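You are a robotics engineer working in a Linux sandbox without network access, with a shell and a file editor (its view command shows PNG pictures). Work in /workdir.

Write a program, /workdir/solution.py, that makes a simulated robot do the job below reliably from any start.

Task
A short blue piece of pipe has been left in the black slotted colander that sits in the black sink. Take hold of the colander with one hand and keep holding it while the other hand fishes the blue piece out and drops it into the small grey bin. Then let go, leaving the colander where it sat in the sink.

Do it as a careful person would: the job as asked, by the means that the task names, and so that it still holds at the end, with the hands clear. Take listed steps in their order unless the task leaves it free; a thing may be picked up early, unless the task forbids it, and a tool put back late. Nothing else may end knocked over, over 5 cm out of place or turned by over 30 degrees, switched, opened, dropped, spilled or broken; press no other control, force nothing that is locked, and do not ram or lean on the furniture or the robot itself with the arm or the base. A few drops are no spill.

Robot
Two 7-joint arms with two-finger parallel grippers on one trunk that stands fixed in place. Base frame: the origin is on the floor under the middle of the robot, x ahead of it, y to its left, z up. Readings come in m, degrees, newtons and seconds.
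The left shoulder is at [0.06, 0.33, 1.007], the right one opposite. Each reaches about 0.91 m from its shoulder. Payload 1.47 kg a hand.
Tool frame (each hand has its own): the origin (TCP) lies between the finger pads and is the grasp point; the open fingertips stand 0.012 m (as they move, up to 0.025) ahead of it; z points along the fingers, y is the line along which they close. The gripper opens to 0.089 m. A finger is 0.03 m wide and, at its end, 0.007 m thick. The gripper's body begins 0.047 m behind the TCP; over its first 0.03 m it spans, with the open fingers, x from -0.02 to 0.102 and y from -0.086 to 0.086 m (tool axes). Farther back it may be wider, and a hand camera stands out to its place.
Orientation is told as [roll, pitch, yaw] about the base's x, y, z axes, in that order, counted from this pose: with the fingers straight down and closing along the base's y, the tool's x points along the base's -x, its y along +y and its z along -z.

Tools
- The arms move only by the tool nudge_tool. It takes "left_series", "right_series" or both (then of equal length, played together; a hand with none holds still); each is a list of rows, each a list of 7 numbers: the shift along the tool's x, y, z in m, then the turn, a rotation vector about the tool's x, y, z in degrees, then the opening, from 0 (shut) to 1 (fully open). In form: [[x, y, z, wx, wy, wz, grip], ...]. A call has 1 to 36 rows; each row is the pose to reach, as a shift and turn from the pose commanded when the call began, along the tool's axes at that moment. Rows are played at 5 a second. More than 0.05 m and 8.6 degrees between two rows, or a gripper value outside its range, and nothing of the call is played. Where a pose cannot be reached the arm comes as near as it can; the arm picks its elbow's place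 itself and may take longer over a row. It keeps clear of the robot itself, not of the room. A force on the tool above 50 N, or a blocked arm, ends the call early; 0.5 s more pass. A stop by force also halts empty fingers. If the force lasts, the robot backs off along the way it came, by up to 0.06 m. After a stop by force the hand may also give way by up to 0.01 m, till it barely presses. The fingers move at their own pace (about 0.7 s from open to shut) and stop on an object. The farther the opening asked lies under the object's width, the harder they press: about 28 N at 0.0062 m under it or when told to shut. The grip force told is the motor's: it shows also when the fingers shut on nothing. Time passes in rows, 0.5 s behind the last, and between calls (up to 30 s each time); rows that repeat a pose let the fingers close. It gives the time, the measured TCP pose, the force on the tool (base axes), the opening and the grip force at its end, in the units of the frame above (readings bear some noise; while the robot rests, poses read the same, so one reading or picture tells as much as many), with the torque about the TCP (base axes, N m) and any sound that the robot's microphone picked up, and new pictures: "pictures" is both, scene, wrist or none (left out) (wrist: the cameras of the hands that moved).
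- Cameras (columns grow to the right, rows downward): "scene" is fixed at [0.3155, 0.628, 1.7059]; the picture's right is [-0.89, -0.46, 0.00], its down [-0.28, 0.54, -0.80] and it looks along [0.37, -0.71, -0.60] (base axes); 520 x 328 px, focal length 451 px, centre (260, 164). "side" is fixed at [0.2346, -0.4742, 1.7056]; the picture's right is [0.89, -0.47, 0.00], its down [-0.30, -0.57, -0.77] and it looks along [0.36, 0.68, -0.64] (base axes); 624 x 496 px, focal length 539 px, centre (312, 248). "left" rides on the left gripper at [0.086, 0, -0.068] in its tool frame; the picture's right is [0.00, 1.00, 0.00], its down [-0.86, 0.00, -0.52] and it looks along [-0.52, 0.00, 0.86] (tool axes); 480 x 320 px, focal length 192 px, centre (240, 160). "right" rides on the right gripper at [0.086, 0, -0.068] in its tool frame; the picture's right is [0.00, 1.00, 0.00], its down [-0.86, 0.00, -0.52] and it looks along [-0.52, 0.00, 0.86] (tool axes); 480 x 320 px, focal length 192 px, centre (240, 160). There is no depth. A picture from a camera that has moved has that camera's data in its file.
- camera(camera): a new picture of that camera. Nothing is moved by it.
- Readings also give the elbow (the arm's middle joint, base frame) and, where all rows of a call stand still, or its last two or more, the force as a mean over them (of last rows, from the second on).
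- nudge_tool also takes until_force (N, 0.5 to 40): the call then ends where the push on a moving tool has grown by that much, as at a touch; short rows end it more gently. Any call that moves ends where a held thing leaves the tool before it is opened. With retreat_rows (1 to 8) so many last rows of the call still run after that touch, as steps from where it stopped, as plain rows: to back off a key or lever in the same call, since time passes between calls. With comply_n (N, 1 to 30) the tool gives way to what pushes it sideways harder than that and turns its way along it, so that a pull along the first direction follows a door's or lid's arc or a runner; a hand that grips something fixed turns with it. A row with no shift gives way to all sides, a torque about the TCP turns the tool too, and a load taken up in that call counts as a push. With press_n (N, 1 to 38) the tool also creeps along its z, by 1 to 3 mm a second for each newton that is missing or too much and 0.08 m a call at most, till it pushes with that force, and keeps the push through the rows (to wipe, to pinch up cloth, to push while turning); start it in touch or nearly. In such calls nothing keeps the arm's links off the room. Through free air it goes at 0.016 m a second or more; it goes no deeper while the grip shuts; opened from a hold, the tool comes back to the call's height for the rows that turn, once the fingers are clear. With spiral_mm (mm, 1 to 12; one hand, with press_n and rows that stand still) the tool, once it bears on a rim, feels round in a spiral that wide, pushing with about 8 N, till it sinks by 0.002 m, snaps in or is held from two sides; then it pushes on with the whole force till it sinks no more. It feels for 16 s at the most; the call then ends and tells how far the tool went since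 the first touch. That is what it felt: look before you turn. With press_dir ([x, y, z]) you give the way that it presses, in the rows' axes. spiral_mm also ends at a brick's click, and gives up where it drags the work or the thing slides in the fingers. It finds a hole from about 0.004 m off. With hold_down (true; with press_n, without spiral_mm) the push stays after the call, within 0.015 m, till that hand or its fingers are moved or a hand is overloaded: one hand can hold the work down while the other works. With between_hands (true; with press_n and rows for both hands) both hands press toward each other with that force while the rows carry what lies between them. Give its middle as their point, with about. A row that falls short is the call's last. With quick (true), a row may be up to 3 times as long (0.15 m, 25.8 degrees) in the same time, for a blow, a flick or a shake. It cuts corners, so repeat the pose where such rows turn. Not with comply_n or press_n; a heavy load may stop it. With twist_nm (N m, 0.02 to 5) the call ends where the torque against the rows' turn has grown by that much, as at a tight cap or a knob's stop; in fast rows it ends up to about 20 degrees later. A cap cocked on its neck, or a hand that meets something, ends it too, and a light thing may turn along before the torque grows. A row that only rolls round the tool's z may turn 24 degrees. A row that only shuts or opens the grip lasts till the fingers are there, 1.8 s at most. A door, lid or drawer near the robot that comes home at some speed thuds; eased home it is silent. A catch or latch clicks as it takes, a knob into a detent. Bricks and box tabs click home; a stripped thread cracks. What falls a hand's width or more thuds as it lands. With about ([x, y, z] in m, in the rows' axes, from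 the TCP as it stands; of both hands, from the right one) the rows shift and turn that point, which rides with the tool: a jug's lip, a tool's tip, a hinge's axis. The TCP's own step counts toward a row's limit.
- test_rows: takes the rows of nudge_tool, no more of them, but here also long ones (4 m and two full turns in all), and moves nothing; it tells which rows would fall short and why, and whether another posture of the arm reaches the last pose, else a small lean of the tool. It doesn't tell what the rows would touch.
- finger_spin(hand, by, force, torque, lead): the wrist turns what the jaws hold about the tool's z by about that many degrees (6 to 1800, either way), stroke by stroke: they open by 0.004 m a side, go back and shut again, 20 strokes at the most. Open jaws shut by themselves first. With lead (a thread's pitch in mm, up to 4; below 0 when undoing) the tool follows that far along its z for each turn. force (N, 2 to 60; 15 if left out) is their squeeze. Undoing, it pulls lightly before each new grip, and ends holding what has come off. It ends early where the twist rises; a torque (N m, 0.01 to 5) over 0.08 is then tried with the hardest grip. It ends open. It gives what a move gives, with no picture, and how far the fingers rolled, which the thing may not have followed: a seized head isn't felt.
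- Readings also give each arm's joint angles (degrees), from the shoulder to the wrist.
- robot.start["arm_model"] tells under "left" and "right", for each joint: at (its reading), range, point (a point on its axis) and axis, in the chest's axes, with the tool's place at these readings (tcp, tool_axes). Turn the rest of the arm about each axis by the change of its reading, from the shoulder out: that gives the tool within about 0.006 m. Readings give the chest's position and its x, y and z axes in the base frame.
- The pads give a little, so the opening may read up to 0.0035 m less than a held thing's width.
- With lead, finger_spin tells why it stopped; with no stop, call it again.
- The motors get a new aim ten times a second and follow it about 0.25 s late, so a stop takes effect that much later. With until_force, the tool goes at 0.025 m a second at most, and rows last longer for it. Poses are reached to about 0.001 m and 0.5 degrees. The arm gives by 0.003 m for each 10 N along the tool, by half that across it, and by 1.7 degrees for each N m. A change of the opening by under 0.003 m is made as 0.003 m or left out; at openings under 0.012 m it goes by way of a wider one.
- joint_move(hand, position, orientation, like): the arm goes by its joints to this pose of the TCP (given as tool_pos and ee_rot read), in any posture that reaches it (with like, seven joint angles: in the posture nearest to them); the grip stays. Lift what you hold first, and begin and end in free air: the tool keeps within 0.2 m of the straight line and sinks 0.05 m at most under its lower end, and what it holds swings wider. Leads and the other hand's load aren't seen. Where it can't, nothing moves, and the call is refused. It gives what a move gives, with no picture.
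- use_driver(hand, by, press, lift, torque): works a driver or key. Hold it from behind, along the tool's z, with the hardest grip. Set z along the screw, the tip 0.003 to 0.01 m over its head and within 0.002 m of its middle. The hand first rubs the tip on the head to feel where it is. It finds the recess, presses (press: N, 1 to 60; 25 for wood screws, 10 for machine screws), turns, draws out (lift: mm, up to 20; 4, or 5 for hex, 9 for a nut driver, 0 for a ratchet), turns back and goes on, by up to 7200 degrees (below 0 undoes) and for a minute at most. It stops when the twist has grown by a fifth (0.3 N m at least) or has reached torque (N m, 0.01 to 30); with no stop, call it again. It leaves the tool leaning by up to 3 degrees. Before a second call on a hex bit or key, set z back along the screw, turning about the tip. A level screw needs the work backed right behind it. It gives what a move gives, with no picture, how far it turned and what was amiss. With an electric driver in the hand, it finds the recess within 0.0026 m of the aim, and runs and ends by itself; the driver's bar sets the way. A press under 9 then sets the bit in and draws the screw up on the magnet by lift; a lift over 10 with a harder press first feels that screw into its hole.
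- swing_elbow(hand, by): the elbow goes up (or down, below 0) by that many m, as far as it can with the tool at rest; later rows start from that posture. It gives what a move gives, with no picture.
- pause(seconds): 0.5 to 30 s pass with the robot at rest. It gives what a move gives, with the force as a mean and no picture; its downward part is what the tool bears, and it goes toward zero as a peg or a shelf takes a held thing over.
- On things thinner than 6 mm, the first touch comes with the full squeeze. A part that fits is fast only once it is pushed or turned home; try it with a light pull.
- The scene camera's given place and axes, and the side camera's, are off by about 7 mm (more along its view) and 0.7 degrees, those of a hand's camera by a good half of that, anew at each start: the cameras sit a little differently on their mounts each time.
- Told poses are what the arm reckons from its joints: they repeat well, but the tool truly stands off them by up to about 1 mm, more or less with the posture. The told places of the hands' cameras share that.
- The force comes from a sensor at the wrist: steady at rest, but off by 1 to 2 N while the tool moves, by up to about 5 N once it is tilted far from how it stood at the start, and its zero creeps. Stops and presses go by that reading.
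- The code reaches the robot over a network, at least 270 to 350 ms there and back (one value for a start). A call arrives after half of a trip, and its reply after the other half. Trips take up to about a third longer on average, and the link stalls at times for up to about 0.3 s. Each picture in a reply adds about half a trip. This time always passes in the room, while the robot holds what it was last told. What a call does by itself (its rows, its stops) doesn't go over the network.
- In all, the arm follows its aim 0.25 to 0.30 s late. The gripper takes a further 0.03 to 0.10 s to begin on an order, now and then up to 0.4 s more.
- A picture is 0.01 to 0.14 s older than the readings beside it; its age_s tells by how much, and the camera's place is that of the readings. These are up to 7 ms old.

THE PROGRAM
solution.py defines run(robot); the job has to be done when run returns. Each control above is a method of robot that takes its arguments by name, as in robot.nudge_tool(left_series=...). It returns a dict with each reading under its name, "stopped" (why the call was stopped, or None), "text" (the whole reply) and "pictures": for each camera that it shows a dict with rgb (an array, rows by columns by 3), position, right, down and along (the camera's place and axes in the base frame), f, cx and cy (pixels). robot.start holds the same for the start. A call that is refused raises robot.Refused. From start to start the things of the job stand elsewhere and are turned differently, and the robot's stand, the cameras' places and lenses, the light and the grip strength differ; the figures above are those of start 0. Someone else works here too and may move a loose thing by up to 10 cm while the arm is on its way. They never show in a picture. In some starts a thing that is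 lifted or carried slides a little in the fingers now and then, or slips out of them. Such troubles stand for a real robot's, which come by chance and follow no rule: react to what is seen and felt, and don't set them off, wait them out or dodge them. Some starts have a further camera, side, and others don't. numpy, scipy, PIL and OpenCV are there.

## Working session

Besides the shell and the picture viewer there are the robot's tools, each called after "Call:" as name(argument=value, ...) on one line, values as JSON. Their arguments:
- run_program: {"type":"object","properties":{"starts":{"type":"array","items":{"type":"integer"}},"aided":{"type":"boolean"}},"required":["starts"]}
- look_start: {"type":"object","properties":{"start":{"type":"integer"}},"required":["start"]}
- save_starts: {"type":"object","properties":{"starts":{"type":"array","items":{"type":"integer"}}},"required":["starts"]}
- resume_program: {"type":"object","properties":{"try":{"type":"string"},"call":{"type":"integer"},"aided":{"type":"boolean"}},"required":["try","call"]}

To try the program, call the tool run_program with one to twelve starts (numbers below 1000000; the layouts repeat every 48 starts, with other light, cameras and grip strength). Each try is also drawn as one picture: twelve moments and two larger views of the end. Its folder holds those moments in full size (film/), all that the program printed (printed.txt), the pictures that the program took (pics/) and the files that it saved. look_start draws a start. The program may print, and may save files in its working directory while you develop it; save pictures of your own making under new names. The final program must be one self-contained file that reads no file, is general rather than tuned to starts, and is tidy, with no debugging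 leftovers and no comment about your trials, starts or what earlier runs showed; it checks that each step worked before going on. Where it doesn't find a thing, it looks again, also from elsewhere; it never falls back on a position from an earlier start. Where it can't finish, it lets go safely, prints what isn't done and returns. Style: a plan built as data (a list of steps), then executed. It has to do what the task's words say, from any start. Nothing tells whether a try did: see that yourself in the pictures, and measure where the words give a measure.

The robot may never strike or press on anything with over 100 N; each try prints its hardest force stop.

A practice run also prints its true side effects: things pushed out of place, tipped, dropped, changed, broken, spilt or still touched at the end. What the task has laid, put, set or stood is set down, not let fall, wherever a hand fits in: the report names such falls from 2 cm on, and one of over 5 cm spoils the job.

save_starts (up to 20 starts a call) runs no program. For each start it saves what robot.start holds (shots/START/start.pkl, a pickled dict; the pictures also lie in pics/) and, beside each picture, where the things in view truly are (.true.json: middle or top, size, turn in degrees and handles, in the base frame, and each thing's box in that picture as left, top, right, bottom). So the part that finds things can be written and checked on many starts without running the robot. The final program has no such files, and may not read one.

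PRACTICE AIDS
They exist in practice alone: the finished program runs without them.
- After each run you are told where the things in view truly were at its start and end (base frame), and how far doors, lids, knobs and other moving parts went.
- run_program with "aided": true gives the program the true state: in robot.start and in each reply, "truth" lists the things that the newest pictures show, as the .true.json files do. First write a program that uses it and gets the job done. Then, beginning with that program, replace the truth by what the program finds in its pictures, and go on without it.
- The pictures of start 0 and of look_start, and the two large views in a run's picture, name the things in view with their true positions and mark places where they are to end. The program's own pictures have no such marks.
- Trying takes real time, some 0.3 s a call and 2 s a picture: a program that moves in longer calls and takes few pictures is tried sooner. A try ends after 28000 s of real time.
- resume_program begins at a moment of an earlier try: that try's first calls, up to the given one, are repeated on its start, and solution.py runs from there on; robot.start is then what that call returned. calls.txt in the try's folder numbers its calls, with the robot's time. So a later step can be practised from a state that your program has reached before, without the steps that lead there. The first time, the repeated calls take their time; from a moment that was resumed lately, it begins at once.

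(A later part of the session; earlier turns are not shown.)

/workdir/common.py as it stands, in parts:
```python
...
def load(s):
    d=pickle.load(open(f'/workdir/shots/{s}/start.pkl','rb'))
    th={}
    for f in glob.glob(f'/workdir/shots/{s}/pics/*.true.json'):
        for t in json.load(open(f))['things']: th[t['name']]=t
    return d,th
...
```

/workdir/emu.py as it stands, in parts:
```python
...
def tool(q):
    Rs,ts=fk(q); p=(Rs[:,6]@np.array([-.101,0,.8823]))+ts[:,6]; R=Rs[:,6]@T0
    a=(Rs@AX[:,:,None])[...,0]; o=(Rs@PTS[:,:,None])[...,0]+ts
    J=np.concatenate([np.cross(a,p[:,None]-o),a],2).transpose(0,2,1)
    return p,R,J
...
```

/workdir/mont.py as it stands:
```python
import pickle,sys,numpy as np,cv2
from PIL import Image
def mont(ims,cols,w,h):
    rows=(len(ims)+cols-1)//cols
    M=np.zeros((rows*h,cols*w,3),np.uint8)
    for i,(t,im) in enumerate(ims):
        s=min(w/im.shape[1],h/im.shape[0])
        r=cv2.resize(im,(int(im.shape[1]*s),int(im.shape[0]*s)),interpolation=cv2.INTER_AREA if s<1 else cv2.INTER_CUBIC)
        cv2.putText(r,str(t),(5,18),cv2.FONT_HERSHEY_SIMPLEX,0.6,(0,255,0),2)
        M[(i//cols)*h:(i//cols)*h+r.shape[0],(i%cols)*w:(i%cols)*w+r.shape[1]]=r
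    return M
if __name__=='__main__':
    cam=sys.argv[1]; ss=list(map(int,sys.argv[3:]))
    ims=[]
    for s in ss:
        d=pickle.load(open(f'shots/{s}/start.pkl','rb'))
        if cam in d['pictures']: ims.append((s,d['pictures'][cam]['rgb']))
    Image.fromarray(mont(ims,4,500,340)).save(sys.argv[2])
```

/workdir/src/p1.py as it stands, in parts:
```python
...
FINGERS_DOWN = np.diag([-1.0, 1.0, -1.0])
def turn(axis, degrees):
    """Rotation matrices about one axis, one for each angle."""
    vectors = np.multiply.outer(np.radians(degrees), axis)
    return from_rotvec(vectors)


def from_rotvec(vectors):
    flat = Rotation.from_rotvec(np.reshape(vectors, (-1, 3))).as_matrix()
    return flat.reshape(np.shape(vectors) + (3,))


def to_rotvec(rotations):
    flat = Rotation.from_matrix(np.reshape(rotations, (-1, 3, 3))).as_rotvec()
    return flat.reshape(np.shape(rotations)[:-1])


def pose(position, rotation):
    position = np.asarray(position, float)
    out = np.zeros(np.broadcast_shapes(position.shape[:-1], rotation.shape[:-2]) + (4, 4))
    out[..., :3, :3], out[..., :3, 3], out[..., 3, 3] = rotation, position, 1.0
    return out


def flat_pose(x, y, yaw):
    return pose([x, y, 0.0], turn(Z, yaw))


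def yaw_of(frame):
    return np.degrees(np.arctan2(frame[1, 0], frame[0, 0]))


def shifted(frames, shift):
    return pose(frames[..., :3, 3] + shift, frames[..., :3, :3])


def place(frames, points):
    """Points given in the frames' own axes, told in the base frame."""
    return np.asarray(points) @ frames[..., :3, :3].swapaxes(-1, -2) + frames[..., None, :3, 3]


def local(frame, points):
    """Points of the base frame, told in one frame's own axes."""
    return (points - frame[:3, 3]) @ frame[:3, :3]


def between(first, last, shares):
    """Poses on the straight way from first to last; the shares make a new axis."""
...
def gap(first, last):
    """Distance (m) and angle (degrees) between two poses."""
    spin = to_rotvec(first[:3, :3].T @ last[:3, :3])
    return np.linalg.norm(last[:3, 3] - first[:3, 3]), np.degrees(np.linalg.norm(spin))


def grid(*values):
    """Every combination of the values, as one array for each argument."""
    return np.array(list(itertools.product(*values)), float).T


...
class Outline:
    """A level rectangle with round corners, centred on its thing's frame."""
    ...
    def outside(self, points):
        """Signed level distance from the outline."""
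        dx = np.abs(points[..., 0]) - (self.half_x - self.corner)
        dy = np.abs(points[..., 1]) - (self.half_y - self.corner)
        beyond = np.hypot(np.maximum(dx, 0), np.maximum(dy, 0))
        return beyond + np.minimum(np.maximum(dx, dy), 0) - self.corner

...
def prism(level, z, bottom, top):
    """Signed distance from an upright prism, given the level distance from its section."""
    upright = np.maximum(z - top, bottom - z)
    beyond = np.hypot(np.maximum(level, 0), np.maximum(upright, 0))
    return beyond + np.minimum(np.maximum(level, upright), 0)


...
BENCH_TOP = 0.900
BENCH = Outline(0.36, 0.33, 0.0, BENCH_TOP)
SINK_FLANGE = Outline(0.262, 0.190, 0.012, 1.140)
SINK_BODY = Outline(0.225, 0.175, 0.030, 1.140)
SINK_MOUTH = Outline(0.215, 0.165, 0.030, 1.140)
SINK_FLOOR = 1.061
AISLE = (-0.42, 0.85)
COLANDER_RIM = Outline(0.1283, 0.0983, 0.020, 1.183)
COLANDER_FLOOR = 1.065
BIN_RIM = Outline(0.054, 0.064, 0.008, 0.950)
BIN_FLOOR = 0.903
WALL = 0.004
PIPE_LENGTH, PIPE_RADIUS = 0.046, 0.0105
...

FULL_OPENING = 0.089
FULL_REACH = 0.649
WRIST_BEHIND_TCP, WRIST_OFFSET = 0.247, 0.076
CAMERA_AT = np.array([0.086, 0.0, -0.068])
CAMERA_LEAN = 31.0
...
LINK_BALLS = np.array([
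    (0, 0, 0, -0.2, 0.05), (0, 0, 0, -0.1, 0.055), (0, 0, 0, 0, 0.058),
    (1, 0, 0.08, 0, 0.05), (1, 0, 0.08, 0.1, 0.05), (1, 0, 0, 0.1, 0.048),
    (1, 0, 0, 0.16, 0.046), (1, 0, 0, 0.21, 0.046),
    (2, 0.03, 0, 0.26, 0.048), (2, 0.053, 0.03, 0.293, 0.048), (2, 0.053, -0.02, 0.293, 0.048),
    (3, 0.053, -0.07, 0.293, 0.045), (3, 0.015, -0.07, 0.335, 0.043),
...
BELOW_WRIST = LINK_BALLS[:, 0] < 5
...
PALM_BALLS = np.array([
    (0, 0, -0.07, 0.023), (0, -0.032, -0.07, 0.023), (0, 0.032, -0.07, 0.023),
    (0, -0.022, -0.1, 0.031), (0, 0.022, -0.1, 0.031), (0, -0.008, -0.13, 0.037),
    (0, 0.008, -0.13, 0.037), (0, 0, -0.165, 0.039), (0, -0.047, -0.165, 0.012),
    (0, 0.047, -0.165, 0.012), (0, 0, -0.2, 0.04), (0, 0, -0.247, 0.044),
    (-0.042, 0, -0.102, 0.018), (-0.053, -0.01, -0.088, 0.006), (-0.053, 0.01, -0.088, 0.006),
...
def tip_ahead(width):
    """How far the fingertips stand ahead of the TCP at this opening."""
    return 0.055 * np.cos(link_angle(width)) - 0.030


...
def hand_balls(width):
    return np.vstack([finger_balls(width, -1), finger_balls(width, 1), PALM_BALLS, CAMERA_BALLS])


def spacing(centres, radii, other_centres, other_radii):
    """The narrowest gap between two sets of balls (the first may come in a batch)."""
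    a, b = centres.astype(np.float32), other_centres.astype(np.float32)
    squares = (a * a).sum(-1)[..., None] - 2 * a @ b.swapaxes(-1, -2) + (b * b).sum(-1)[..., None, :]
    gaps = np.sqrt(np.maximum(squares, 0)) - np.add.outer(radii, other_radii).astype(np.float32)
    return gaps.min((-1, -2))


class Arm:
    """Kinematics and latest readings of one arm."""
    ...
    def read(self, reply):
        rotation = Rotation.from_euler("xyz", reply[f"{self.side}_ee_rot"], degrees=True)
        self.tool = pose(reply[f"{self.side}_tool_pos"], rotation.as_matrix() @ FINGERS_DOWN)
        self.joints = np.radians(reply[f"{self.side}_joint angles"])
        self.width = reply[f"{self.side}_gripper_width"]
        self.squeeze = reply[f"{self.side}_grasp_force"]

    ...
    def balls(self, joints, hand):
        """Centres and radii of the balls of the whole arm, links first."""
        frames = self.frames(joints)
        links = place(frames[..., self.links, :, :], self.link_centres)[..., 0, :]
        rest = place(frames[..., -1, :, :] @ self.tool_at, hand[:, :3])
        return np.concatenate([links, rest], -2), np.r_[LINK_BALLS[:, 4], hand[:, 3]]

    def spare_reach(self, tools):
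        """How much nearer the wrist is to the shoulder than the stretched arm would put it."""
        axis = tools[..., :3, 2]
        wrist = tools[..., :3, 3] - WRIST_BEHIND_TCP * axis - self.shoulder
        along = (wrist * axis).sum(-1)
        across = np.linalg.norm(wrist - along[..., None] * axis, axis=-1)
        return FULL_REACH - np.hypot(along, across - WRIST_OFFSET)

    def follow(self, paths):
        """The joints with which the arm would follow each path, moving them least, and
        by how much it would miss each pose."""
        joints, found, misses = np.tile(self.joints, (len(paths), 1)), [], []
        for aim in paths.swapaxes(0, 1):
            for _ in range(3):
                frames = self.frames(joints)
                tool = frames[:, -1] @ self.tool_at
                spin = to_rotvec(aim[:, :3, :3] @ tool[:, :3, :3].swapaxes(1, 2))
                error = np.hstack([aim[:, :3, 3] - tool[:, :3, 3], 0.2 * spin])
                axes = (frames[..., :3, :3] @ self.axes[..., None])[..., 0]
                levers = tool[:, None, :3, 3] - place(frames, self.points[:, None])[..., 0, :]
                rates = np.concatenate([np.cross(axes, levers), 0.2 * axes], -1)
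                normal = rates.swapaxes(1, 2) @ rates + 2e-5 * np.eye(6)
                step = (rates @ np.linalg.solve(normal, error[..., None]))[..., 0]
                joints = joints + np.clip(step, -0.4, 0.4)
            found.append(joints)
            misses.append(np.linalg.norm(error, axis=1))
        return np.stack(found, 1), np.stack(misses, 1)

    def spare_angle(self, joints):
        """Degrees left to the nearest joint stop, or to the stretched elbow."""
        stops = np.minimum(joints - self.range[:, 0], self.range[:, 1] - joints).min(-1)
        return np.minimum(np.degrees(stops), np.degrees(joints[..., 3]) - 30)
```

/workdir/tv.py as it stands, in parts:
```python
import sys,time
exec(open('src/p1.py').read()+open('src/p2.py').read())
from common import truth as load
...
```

```bash
cd /workdir && python - <<'EOF'
s=open('src/p1.py').read()
s=s.replace('''                spin = to_rotvec(aim[:, :3, :3] @ tool[:, :3, :3].swapaxes(1, 2))
''','''                rest = aim[:, :3, :3] @ tool[:, :3, :3].swapaxes(1, 2)
                spin = (rest - rest.swapaxes(1, 2))[:, (2, 0, 1), (1, 2, 0)] / 2
''')
s=s.replace('''BENCH = Outline(0.36, 0.33, 0.0, BENCH_TOP)
''','''BENCH_FRONT = 0.335
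''')
open('src/p1.py','w').write(s)
EOF
cat > src/p3.py <<'EOF'
# ---------------------------------------------------------------------- grasps and paths

HOLD_OPENING, HOLD_DEPTH, HOLD_RISE = 0.028, 0.012, 0.045
PICK_RISE, PICK_GAP = 0.150, 0.0025
DROP_RISE = 0.085
LEAST_MARGIN = 0.2


class Room:
    """Where the sink, the colander and the bin were last seen."""

    def __init__(self):
        self.sink = self.colander = self.bin = None

    def distance(self, points, floors=True):
        """How far the points are from the nearest thing. The back of the sink and of the
        bench, where other things stand, counts as solid."""
        z, own = points[..., 2], local(self.sink, points)
        mouth, body = SINK_MOUTH.outside(own), SINK_BODY.outside(own)
        colander = COLANDER_RIM.outside(local(self.colander, points))
        parts = [
            prism(np.maximum(SINK_FLANGE.outside(own), -mouth), z, SINK_FLANGE.z - 0.012, SINK_FLANGE.z),
            prism(np.maximum(body, -mouth), z, BENCH_TOP, SINK_BODY.z),
            prism(np.abs(colander) - WALL / 2, z, SINK_FLOOR, COLANDER_RIM.z),
            prism(np.abs(BIN_RIM.outside(local(self.bin, points))) - WALL / 2, z, BENCH_TOP, BIN_RIM.z),
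            prism(np.maximum(own[..., 1] + 0.085, np.maximum(mouth, -colander)), z, SINK_FLOOR, 1.165),
            prism(own[..., 1] - 0.06, z, BENCH_TOP, 1.03),
            np.minimum(own[..., 0] - AISLE[0], AISLE[1] - own[..., 0]),
            np.minimum(np.hypot(points[..., 0], points[..., 1]) - TRUNK_RADIUS, z - STAND_TOP)]
        if floors:
            parts += [prism(body, z, BENCH_TOP, COLANDER_FLOOR),
                      prism(own[..., 1] - BENCH_FRONT, z, 0.0, BENCH_TOP)]
        return np.minimum.reduce(parts)


@dataclass
class Options:
    """Ways to do one thing with a hand: the free pose where each straight approach begins,
    its goal, the jaws' opening on the way, and a cost."""
    entry: np.ndarray
    goal: np.ndarray
    opening: np.ndarray
    cost: np.ndarray

    def __getitem__(self, index):
        return Options(self.entry[index], self.goal[index], self.opening[index], self.cost[index])

    @staticmethod
    def join(parts):
        return Options(*(np.concatenate([getattr(part, name) for part in parts])
                         for name in ("entry", "goal", "opening", "cost")))


def worry(margins):
    """The cost of a margin, told as a share of the margin that is wanted."""
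    return np.exp(-4 * np.maximum(margins, -1)) + np.maximum(-margins, 0) * 100


def lowest(rotations, balls):
    """How far under the TCP the balls reach at these orientations (below 0)."""
    return (rotations[:, 2] @ balls[:, :3].T - balls[:, 3]).min(1)


def backed_off(goals, rise, slant):
    """Poses higher up: straight above the goals (slant 0) or back along the fingers (1)."""
    back = goals[:, :3, 2] / goals[:, 2:3, 2]
    return shifted(goals, rise * (Z + np.asarray(slant)[..., None] * (back - Z)))


def ways_to_hold(colander):
    """Pinches of the colander's walls, with the hand leaning along the wall."""
    parts = []
    for side in (0, 90, 180, 270):
        half, depth = np.roll((COLANDER_RIM.half_x, COLANDER_RIM.half_y), side // 90)
        along, lean, flip = grid(np.linspace(-1, 1, 9) * (half - 0.04), range(-65, 66, 5), (0, 180))
        rotations = turn(Y, lean) @ turn(Z, flip) @ FINGERS_DOWN
        tips = np.outer(along, X) + (0, depth, COLANDER_RIM.z - HOLD_DEPTH)
        goals = colander @ flat_pose(0, 0, side) @ pose(tips - tip_ahead(WALL) * rotations[..., 2], rotations)
        parts.append(Options(shifted(goals, HOLD_RISE * Z), goals, np.full(len(goals), HOLD_OPENING),
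                             np.zeros(len(goals))))
    return Options.join(parts)


def ways_to_pick(pipe):
    """Grips on the pipe, whose frame has x along it: across it, or by its ends."""
    upright = abs(pipe[2, 0]) > 0.7
    floor = pipe[2, 3] - (PIPE_LENGTH / 2 if upright else PIPE_RADIUS)
    if upright:
        grips = [(2 * PIPE_RADIUS, 0.042, range(0, 360, 15), (-10, 0, 10))]
    else:
        skews = np.add.outer((0, 180), (-20, -10, 0, 10, 20)).ravel()
        grips = [(2 * PIPE_RADIUS, 0.042, skews, (-14, -7, 0, 7, 14)),
                 (PIPE_LENGTH, 0.064, (90, 270), (-5, 0, 5))]
    parts = []
    for width, opening, yaws, rolls in grips:
        yaw, lean, roll, offset, slant = grid(yaws, range(-48, 49, 6), rolls, (-0.007, 0, 0.007), (0.3, 1))
        rotations = turn(Z, yaw_of(pipe) + yaw) @ turn(Y, lean) @ turn(X, roll) @ FINGERS_DOWN
        under = lowest(rotations, np.vstack([hand_balls(width), hand_balls(opening)]))
        middle = pipe[:3, 3] - offset[:, None] * rotations[..., 0]
        ahead = np.maximum((middle[:, 2] + under - floor - PICK_GAP) / rotations[:, 2, 2],
                           tip_ahead(width) - 0.014)
        goals = pose(middle - ahead[:, None] * rotations[..., 2], rotations)
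        skew = 0 if upright else np.abs((yaw + 45) % 90 - 45)
        cost = (worry((tip_ahead(width) - ahead + 0.001) / 0.007) + (skew / 70) ** 2
                + (roll / 70) ** 2 + (offset / 0.05) ** 2)
        parts.append(Options(backed_off(goals, PICK_RISE, slant), goals, np.full(len(goals), opening), cost))
    return Options.join(parts)


def pipe_balls(pipe):
    centres = place(pipe, np.outer((-1, 0, 1), X) * (PIPE_LENGTH / 2 - 0.007))
    return np.c_[centres, np.full(3, PIPE_RADIUS + 0.002)]


def leaning(toward, lean, twist):
    """Orientations with the fingers down, the wrist tipped toward a compass direction."""
    return turn(Z, toward) @ turn(Y, lean) @ turn(Z, twist) @ FINGERS_DOWN


def ways_to_drop(bin_, held, opening):
    """Poses that have the pipe (held: its pose in the tool frame) low in the bin."""
    toward, lean, twist, height, slant = grid(range(0, 360, 15), (10, 20, 30, 40, 50), range(0, 360, 30),
                                              (0.005, 0.014, 0.024), (0.3, 1))
    rotations = leaning(toward, lean, twist)
    under = lowest(rotations, np.vstack([hand_balls(opening), pipe_balls(held)]))
    positions = bin_[:3, 3] - rotations @ held[:3, 3]
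    positions[:, 2] = BIN_FLOOR + height - under
    fall = positions[:, 2] + lowest(rotations, pipe_balls(held)) - BIN_FLOOR
    goals = pose(positions, rotations)
    return Options(backed_off(goals, DROP_RISE - height[:, None], slant), goals,
                   np.full(len(goals), opening), (fall / 0.035) ** 2 + (lean / 200) ** 2)


def ways_to_see(room, target, distance, opening):
    """Poses from which the hand's camera looks down on a point, with nothing in between."""
    toward, slope, twist, off_centre = grid(range(0, 360, 30), (4, 14, 26), range(0, 360, 20), (0, 14, 28))
    sight = leaning(toward, slope, twist)
    rotations = sight @ turn(Y, CAMERA_LEAN - off_centre)
    eyes = target - distance * sight[..., 2]
    goals = pose(eyes - rotations @ CAMERA_AT, rotations)
    line = target + np.linspace(0.15, 1, 18)[:, None] * (eyes - target)[:, None]
    cost = worry(room.distance(line, floors=False).min(1) / 0.02) + (slope / 60) ** 2 + (off_centre / 100) ** 2
    return Options(goals, goals, np.full(len(goals), opening), cost)


def curves(first, last, long_way, bends, shares):
    """Smooth paths between two poses. The tool's z swings the short way and the tool twists
    about it, the short or the long way; three sine waves (bends) are laid over that."""
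    axis = np.cross(first[:3, 2], last[..., :3, 2])
    angle = np.arccos(np.clip(last[..., :3, 2] @ first[:3, 2], -1, 1))
    swing = axis / np.sinc(angle / np.pi)[..., None]
    rest = (from_rotvec(swing) @ first[:3, :3]).swapaxes(-1, -2) @ last[..., :3, :3]
    twist = np.degrees(np.arctan2(rest[..., 1, 0], rest[..., 0, 0]))
    twist = twist - np.copysign(360, twist) * long_way
    waves = np.sin(np.pi * np.outer(shares, (1, 2, 3))) @ bends
    positions = first[:3, 3] + shares[:, None] * (last[..., None, :3, 3] - first[:3, 3]) + waves[..., :3]
    rotations = (from_rotvec(waves[..., 3:]) @ from_rotvec(shares[:, None] * swing[..., None, :])
                 @ first[:3, :3] @ turn(Z, twist[..., None] * shares))
    return pose(positions, rotations)


class Planner:
    """Chooses among options and finds paths for one arm, clear of the room and of the other arm."""

    def __init__(self, room, arm, other=None, load=None):
        self.room, self.arm = room, arm
        self.other = other and other.balls(other.joints, hand_balls(other.width))
        self.load = np.zeros((0, 4)) if load is None else pipe_balls(load)
        self.random = np.random.default_rng(0)

    def hand(self, opening):
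        return np.vstack([self.load, hand_balls(opening)])

    def hand_gap(self, poses, opening, floors=False):
        hand = self.hand(opening)
        return (self.room.distance(place(poses, hand[:, :3]), floors) - hand[:, 3]).min(-1)

    def arm_margins(self, joints, misses, opening):
        """Margins of the links to the room, of the arm to itself and to the other arm, of the
        joints, and of reach."""
        centres, radii = self.arm.balls(joints, self.hand(opening))
        links, lower = len(LINK_BALLS), np.flatnonzero(BELOW_WRIST)
        margins = [
            (self.room.distance(centres[..., 2:links, :]) - radii[2:links]).min(-1) / 0.05,
            spacing(centres[..., -2:, :], radii[-2:], centres[..., lower, :], radii[lower]) / 0.04,
            self.arm.spare_angle(joints) / 20, 2 - misses / 0.004]
        if self.other:
            margins.append(spacing(centres, radii, *self.other) / 0.06)
        return np.stack(margins, -1)

    def rank(self, options, keep=240):
        """The options that can be done, best first, with the arm's joints at entry and goal
        and whether the tool twists the long way to get there."""
        reach = np.minimum(self.arm.spare_reach(options.entry), self.arm.spare_reach(options.goal))
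        options = options[(reach > 0.002) & (options.cost < worry(0.0))]
        gaps = np.zeros(len(options.cost))
        for opening in np.unique(options.opening):
            chosen = options.opening == opening
            gaps[chosen] = self.hand_gap(options.goal[chosen], opening)
            chosen &= gaps > 0
            ways = between(options.entry[chosen], options.goal[chosen], np.linspace(0, 1, 9))
            gaps[chosen] = self.hand_gap(ways, opening).min(1)
        options.cost = options.cost + worry(gaps / 0.016)
        options = options[gaps > LEAST_MARGIN * 0.016]
        sweep = np.argsort(options.cost + self.rough_cost(options))[:keep]
        options, long_way = options[np.tile(sweep, 2)], np.repeat((0, 1), len(sweep))
        if not len(sweep):
            return options, np.zeros((0, 2, 7)), long_way
        paths = np.hstack([curves(self.arm.tool, options.entry, long_way, np.zeros((3, 6)), np.linspace(0, 1, 15)[1:]),
                           between(options.entry, options.goal, (0.5, 1.0))])
        joints, misses = (a[:, (-3, -1)] for a in self.arm.follow(paths))
        margins = self.arm_margins(joints, misses, options.opening.max()).min(1)
        options.cost = options.cost + worry(margins).sum(1) + 0.02 * long_way
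        order = [i for i in np.argsort(options.cost) if margins[i].min() > LEAST_MARGIN]
        return options[order], joints[order], long_way[order]

    def rough_cost(self, options):
        """A quick guess at the arm's part of the cost: little reach to spare, the camera
        turned toward the shoulder, or the wrist near the other arm."""
        goals = options.goal
        outward = goals[:, :3, 3] - self.arm.shoulder
        facing = (goals[:, :3, 0] * outward).sum(1) / np.linalg.norm(outward, axis=1)
        cost = worry(self.arm.spare_reach(goals) / 0.015) + 0.3 * np.maximum(-facing, 0) ** 2
        if self.other:
            palm = PALM_BALLS[[0, 7, 11]]
            cost += worry(spacing(place(goals, palm[:, :3]), palm[:, 3], *self.other) / 0.08)
        return cost

    def route(self, option, long_way, opening):
        """A path to the option's entry from which its goal is in reach, or None."""
        shares = np.linspace(0, 1, 29)[1:]
        approach = between(option.entry, option.goal, (0.5, 1.0))
        size = np.clip(gap(self.arm.tool, option.entry)[0], 0.1, 0.4)
        mean = np.zeros((3, 6))
        spread = np.outer((1.0, 0.5, 0.25), (0.3 * size,) * 3 + (0.3,) * 3)
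        best = (np.inf, None, None)
        for attempt in range(12):
            bends = mean + spread * self.random.standard_normal((80, 3, 6))
            bends[0] = mean
            paths = curves(self.arm.tool, option.entry, long_way, bends, shares)
            joints, misses = self.arm.follow(np.hstack([paths, np.tile(approach, (len(paths), 1, 1, 1))]))
            margins = self.arm_margins(joints, misses, opening)
            gaps = self.hand_gap(paths, opening, floors=True) / 0.04
            steps = np.diff(paths[..., :3, 3], axis=1)
            costs = (worry(margins).sum(2).mean(1) + worry(margins.min(1)).sum(1) + worry(gaps).mean(1)
                     + worry(gaps.min(1)) + 0.2 * np.linalg.norm(steps, axis=2).sum(1)
                     + 0.02 * np.abs(np.diff(joints, axis=1)).sum((1, 2)))
            order = np.argsort(costs)
            if costs[order[0]] < best[0]:
                best = (costs[order[0]], bends[order[0]], min(margins[order[0]].min(), gaps[order[0]].min()))
            mean, spread = bends[order[:10]].mean(0), 0.6 * bends[order[:10]].std(0) + 0.3 * spread
            if attempt >= 4 and best[2] > 0.6:
                break
        self.last = best
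        if best[2] > LEAST_MARGIN:
            return curves(self.arm.tool, option.entry, long_way, best[1], np.linspace(0, 1, 201))
        return None
EOF
python - <<'EOF'
s=open('/workdir/src/p1.py').read()
s=s.replace("FULL_OPENING = 0.089\n","TRUNK_RADIUS, STAND_TOP = 0.05, 0.76\nFULL_OPENING = 0.089\n")
open('/workdir/src/p1.py','w').write(s)
EOF
cat > tp.py <<'EOF'
import sys,time
exec(open('src/p1.py').read()+open('src/p2.py').read()+open('src/p3.py').read())
from common import truth as load
np.set_printoptions(precision=2,suppress=True,linewidth=190)
def fp(t): return flat_pose(*t['centre'][:2],t['yaw'])
def desc(room,P):
    R=room.colander[:3,:3].T@P[:3,:3]; p=local(room.colander,P[:3,3])
    return 'p%s lean %.0f to %.0f camdir %.0f'%((p*100).round(1),np.degrees(np.arccos(-R[2,2])),np.degrees(np.arctan2(-R[1,2],-R[0,2])),np.degrees(np.arctan2(R[1,0],R[0,0])))
def emul(arm,path):
    j,m=arm.follow(path[None]); arm.joints=j[0,-1]; arm.tool=path[-1]
def go(room,pl,opts,tag,opening=None):
    t0=time.time(); o,j,lw=pl.rank(opts); t1=time.time()
    if not len(lw): print('  ',tag,'NO OPTIONS'); return None
    for k in range(3):
        path=pl.route(o[k],lw[k],opening or o.opening[k])
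        if path is not None: break
    if path is None: print('  ',tag,'NO ROUTE',pl.last[0],pl.last[2]); return None
    emul(pl.arm,path[::4]); pl.arm.width=o.opening[k]
    print('  ',tag,k,'n',len(lw),'cost %.2f'%o.cost[k],desc(room,o.goal[k]),'w',o.opening[k],'route %.2f m %.2f'%(pl.last[0],pl.last[2]),'J',np.degrees(pl.arm.joints).round(0),'t %.1f %.1f'%(t1-t0,time.time()-t1))
    return o[k]
def line(arm,g): emul(arm,between(arm.tool,g,np.linspace(0,1,8)))
if __name__=='__main__':
  for s in map(int,sys.argv[1:]):
    d,th=load(s); arms={h:Arm(h,d) for h in('left','right')}
    room=Room(); room.sink=fp(th['flanged sink']); room.colander=fp(th['sink colander']); room.bin=fp(th['parts bin'])
    pipe=room.colander@pose([0,-.03,1.0755],np.eye(3))
    f,h=sorted(arms.values(),key=lambda a:np.linalg.norm(a.shoulder[:2]-room.colander[:2,3]))
    print(s,th['sink colander']['centre'],'bin',local(room.colander,room.bin[:3,3]),'fisher',f.side)
    go(room,Planner(room,f,h),ways_to_see(room,room.colander[:3,3]+Z*1.07,.29,.064),'see')
    t0=time.time()
    H,Hj,Hl=Planner(room,h,f).rank(ways_to_hold(room.colander))
    P,Pj,_=Planner(room,f).rank(ways_to_pick(pipe))
    held=np.linalg.inv(P.goal[0])@pipe
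    D,Dj,_=Planner(room,f,load=held).rank(ways_to_drop(room.bin,held,P.opening[0]))
    print('   n',len(Hl),len(Pj),len(Dj),'t %.1f'%(time.time()-t0))
    H=H[:60]; tot=H.cost.copy()
    for i in range(len(tot)):
        hb=h.balls(Hj[i,1],hand_balls(WALL))
        for O,J in((P,Pj),(D,Dj)):
            sp=spacing(*f.balls(J[:100],hand_balls(.064)),*hb).min(1)
            tot[i]+=(O.cost[:100]+worry(sp/.06)).min()
    H.cost=tot-tot.min(); H=H[np.argsort(tot)[:5]]
    print('   joint cost %.2f'%tot.min())
    o=go(room,Planner(room,h,f),H,'hold')
    if o is None: continue
    line(h,o.goal); h.width=WALL
    o=go(room,Planner(room,f,h),ways_to_pick(pipe),'pick')
    if o is None: continue
    line(f,o.goal); held=np.linalg.inv(o.goal)@pipe; line(f,o.entry)
    o=go(room,Planner(room,f,h,held),ways_to_drop(room.bin,held,o.opening),'drop')
EOF
python tp.py 29 0 44 40 1
```

```text
29 [0.67, -0.31, 1.122] bin [0.38 0.25 0.  ] fisher right
   see 0 n 239 cost 0.00 p[ -1.3   4.9 125.4] lean 35 to 102 camdir -81 w 0.064 route 0.17 m 1.41 J [ 45.  -7. -43.  89.   2.  62.  -9.] t 0.1 0.4
   n 14 81 240 t 0.5
   joint cost 0.66
   hold 0 n 5 cost 0.33 p[  8.7   9.8 118.3] lean 60 to -0 camdir -0 w 0.028 route 0.42 m 0.64 J [ 36.  36.  -1.  48.  52.  63. 115.] t 0.0 0.4
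   pick 0 n 71 cost 0.17 p[  0.   -2.8 109.4] lean 30 to 90 camdir -90 w 0.064 route 0.14 m 0.69 J [ 40.  12. -46.  72.  10.  70.  -4.] t 0.0 0.3
   drop 0 n 112 cost 0.15 p[37.8 25.4 93.9] lean 20 to 150 camdir -30 w 0.064 route 0.35 m 0.71 J [ 63.  -9. -17. 124.   3.  45. -15.] t 0.3 0.4
0 [0.693, 0.113, 1.122] bin [0.03 0.25 0.  ] fisher left
   see 0 n 239 cost 0.02 p[  4.4   2.6 125.4] lean 35 to 27 camdir -156 w 0.064 route 0.21 m 0.98 J [ 34.   7. -16.  76.   2.  63.  -2.] t 0.1 0.4
   n 25 48 200 t 0.4
   joint cost 0.40
   hold 0 n 5 cost 0.07 p[-12.8   6.3 118.7] lean 50 to 90 camdir -90 w 0.028 route 0.30 m 0.68 J [ 32.  29. -20.  58.  38.  52. -39.] t 0.0 0.4
   pick 0 n 48 cost 0.20 p[  0.3  -2.6 109.7] lean 31 to 34 camdir -160 w 0.042 route 0.11 m 0.93 J [ 30.  20. -17.  58.   4.  73.  -8.] t 0.0 0.4
   drop 0 n 129 cost 0.13 p[ 3.6 25.8 94.9] lean 10 to 60 camdir 60 w 0.042 route 0.30 m 0.79 J [  46.   12.   -0.   94.   -9.   70. -116.] t 0.3 0.4
44 [0.764, 0.113, 1.122] bin [0.09 0.24 0.  ] fisher left
   see 0 n 141 cost 0.04 p[  4.4   2.6 125.4] lean 35 to 27 camdir -156 w 0.064 route 0.28 m 0.99 J [ 29.  26. -21.  50.  13.  71.  -8.] t 0.0 0.4
   n 1 11 222 t 0.3
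   joint cost 0.54
   hold 0 n 1 cost 0.23 p[-12.8   5.1 118.1] lean 65 to 90 camdir -90 w 0.028 route 0.40 m 0.63 J [ 18.  43.  -0.  44.  41.  38. -46.] t 0.0 0.4
   pick 0 n 11 cost 0.23 p[  0.3  -2.6 109.7] lean 31 to 34 camdir -160 w 0.042 route 0.11 m 0.94 J [ 31.  22. -22.  55.   8.  74. -11.] t 0.0 0.4
   drop 0 n 206 cost 0.08 p[ 8.9 24.  94.4] lean 20 to 60 camdir -120 w 0.042 route 0.30 m 0.68 J [ 50.   6.  -8. 104. -19.  60.  66.] t 0.3 0.4
40 [0.693, 0.255, 1.122] bin [0.35 0.23 0.  ] fisher left
   see 0 n 237 cost 0.01 p[  4.4   2.6 125.4] lean 35 to 33 camdir -144 w 0.064 route 0.20 m 1.51 J [ 43.   0. -38.  84.   5.  62.  -6.] t 0.1 0.4
   n 3 86 238 t 0.5
   joint cost 0.43
   hold 0 n 3 cost 0.19 p[-12.8   5.1 118.1] lean 65 to 90 camdir -90 w 0.028 route 0.40 m 0.63 J [ 42.  42. -19.  49.  45.  31. -36.] t 0.0 0.4
   pick 0 n 86 cost 0.19 p[  0.1  -2.7 109.7] lean 25 to 37 camdir -160 w 0.042 route 0.07 m 1.24 J [ 37.  10. -40.  69.  11.  78. -24.] t 0.0 0.4
   drop 0 n 238 cost 0.05 p[34.9 22.4 94.5] lean 10 to 135 camdir -45 w 0.042 route 0.32 m 0.74 J [  4. -51.   4. 147.  -7.  84.  98.] t 0.5 0.4
1 [0.67, -0.26, 1.122] bin [0.01 0.25 0.  ] fisher right
   see 0 n 240 cost 0.00 p[ -1.1   4.5 125.6] lean 33 to 95 camdir -92 w 0.064 route 0.18 m 1.48 J [-20.  -3.  25.  86.   1.  64.   6.] t 0.1 0.4
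   n 37 75 240 t 0.3
   joint cost 0.39
   hold 0 n 5 cost 0.15 p[  8.6   9.8 118.5] lean 55 to -0 camdir -0 w 0.028 route 0.38 m 0.66 J [ 37.  31.  -9.  54.  54.  70. 114.] t 0.0 0.4
   pick 0 n 69 cost 0.17 p[  0.   -2.8 109.4] lean 30 to 90 camdir -90 w 0.064 route 0.15 m 0.68 J [-15.  11.  27.  70. -11.  70.  12.] t 0.0 0.4
   drop 0 n 240 cost 0.06 p[ 1.1 24.7 93.9] lean 10 to 45 camdir -135 w 0.064 route 0.34 m 0.50 J [-17. -31.  31. 135.   7.  67.  53.] t 0.4 0.9
```

```bash
cd /workdir && ls runs/*/pics/*.png | wc -l && python - <<'EOF'
import glob,numpy as np,cv2
from PIL import Image
from mont import mont
ims=[]
for r,f in(('004_start21','right'),('005_start29','right'),('005_start44','left')):
    fs=sorted(glob.glob(f'runs/{r}/pics/*_{f}.png'))
    print(fs)
    for p in fs[1:][:8:2]:
        ims.append((p[5:],np.array(Image.open(p).convert('RGB'))))
Image.fromarray(mont(ims,4,480,320)).save('view/a.png')
EOF
```

```text
72
['runs/004_start21/pics/000_right.png', 'runs/004_start21/pics/002_right.png', 'runs/004_start21/pics/005_right.png', 'runs/004_start21/pics/008_right.png', 'runs/004_start21/pics/011_right.png', 'runs/004_start21/pics/014_right.png', 'runs/004_start21/pics/023_right.png']
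['runs/005_start29/pics/000_right.png', 'runs/005_start29/pics/012_right.png', 'runs/005_start29/pics/014_right.png', 'runs/005_start29/pics/016_right.png', 'runs/005_start29/pics/018_right.png', 'runs/005_start29/pics/020_right.png', 'runs/005_start29/pics/022_right.png']
['runs/005_start44/pics/000_left.png', 'runs/005_start44/pics/012_left.png', 'runs/005_start44/pics/014_left.png', 'runs/005_start44/pics/016_left.png', 'runs/005_start44/pics/018_left.png', 'runs/005_start44/pics/020_left.png', 'runs/005_start44/pics/022_left.png']
```

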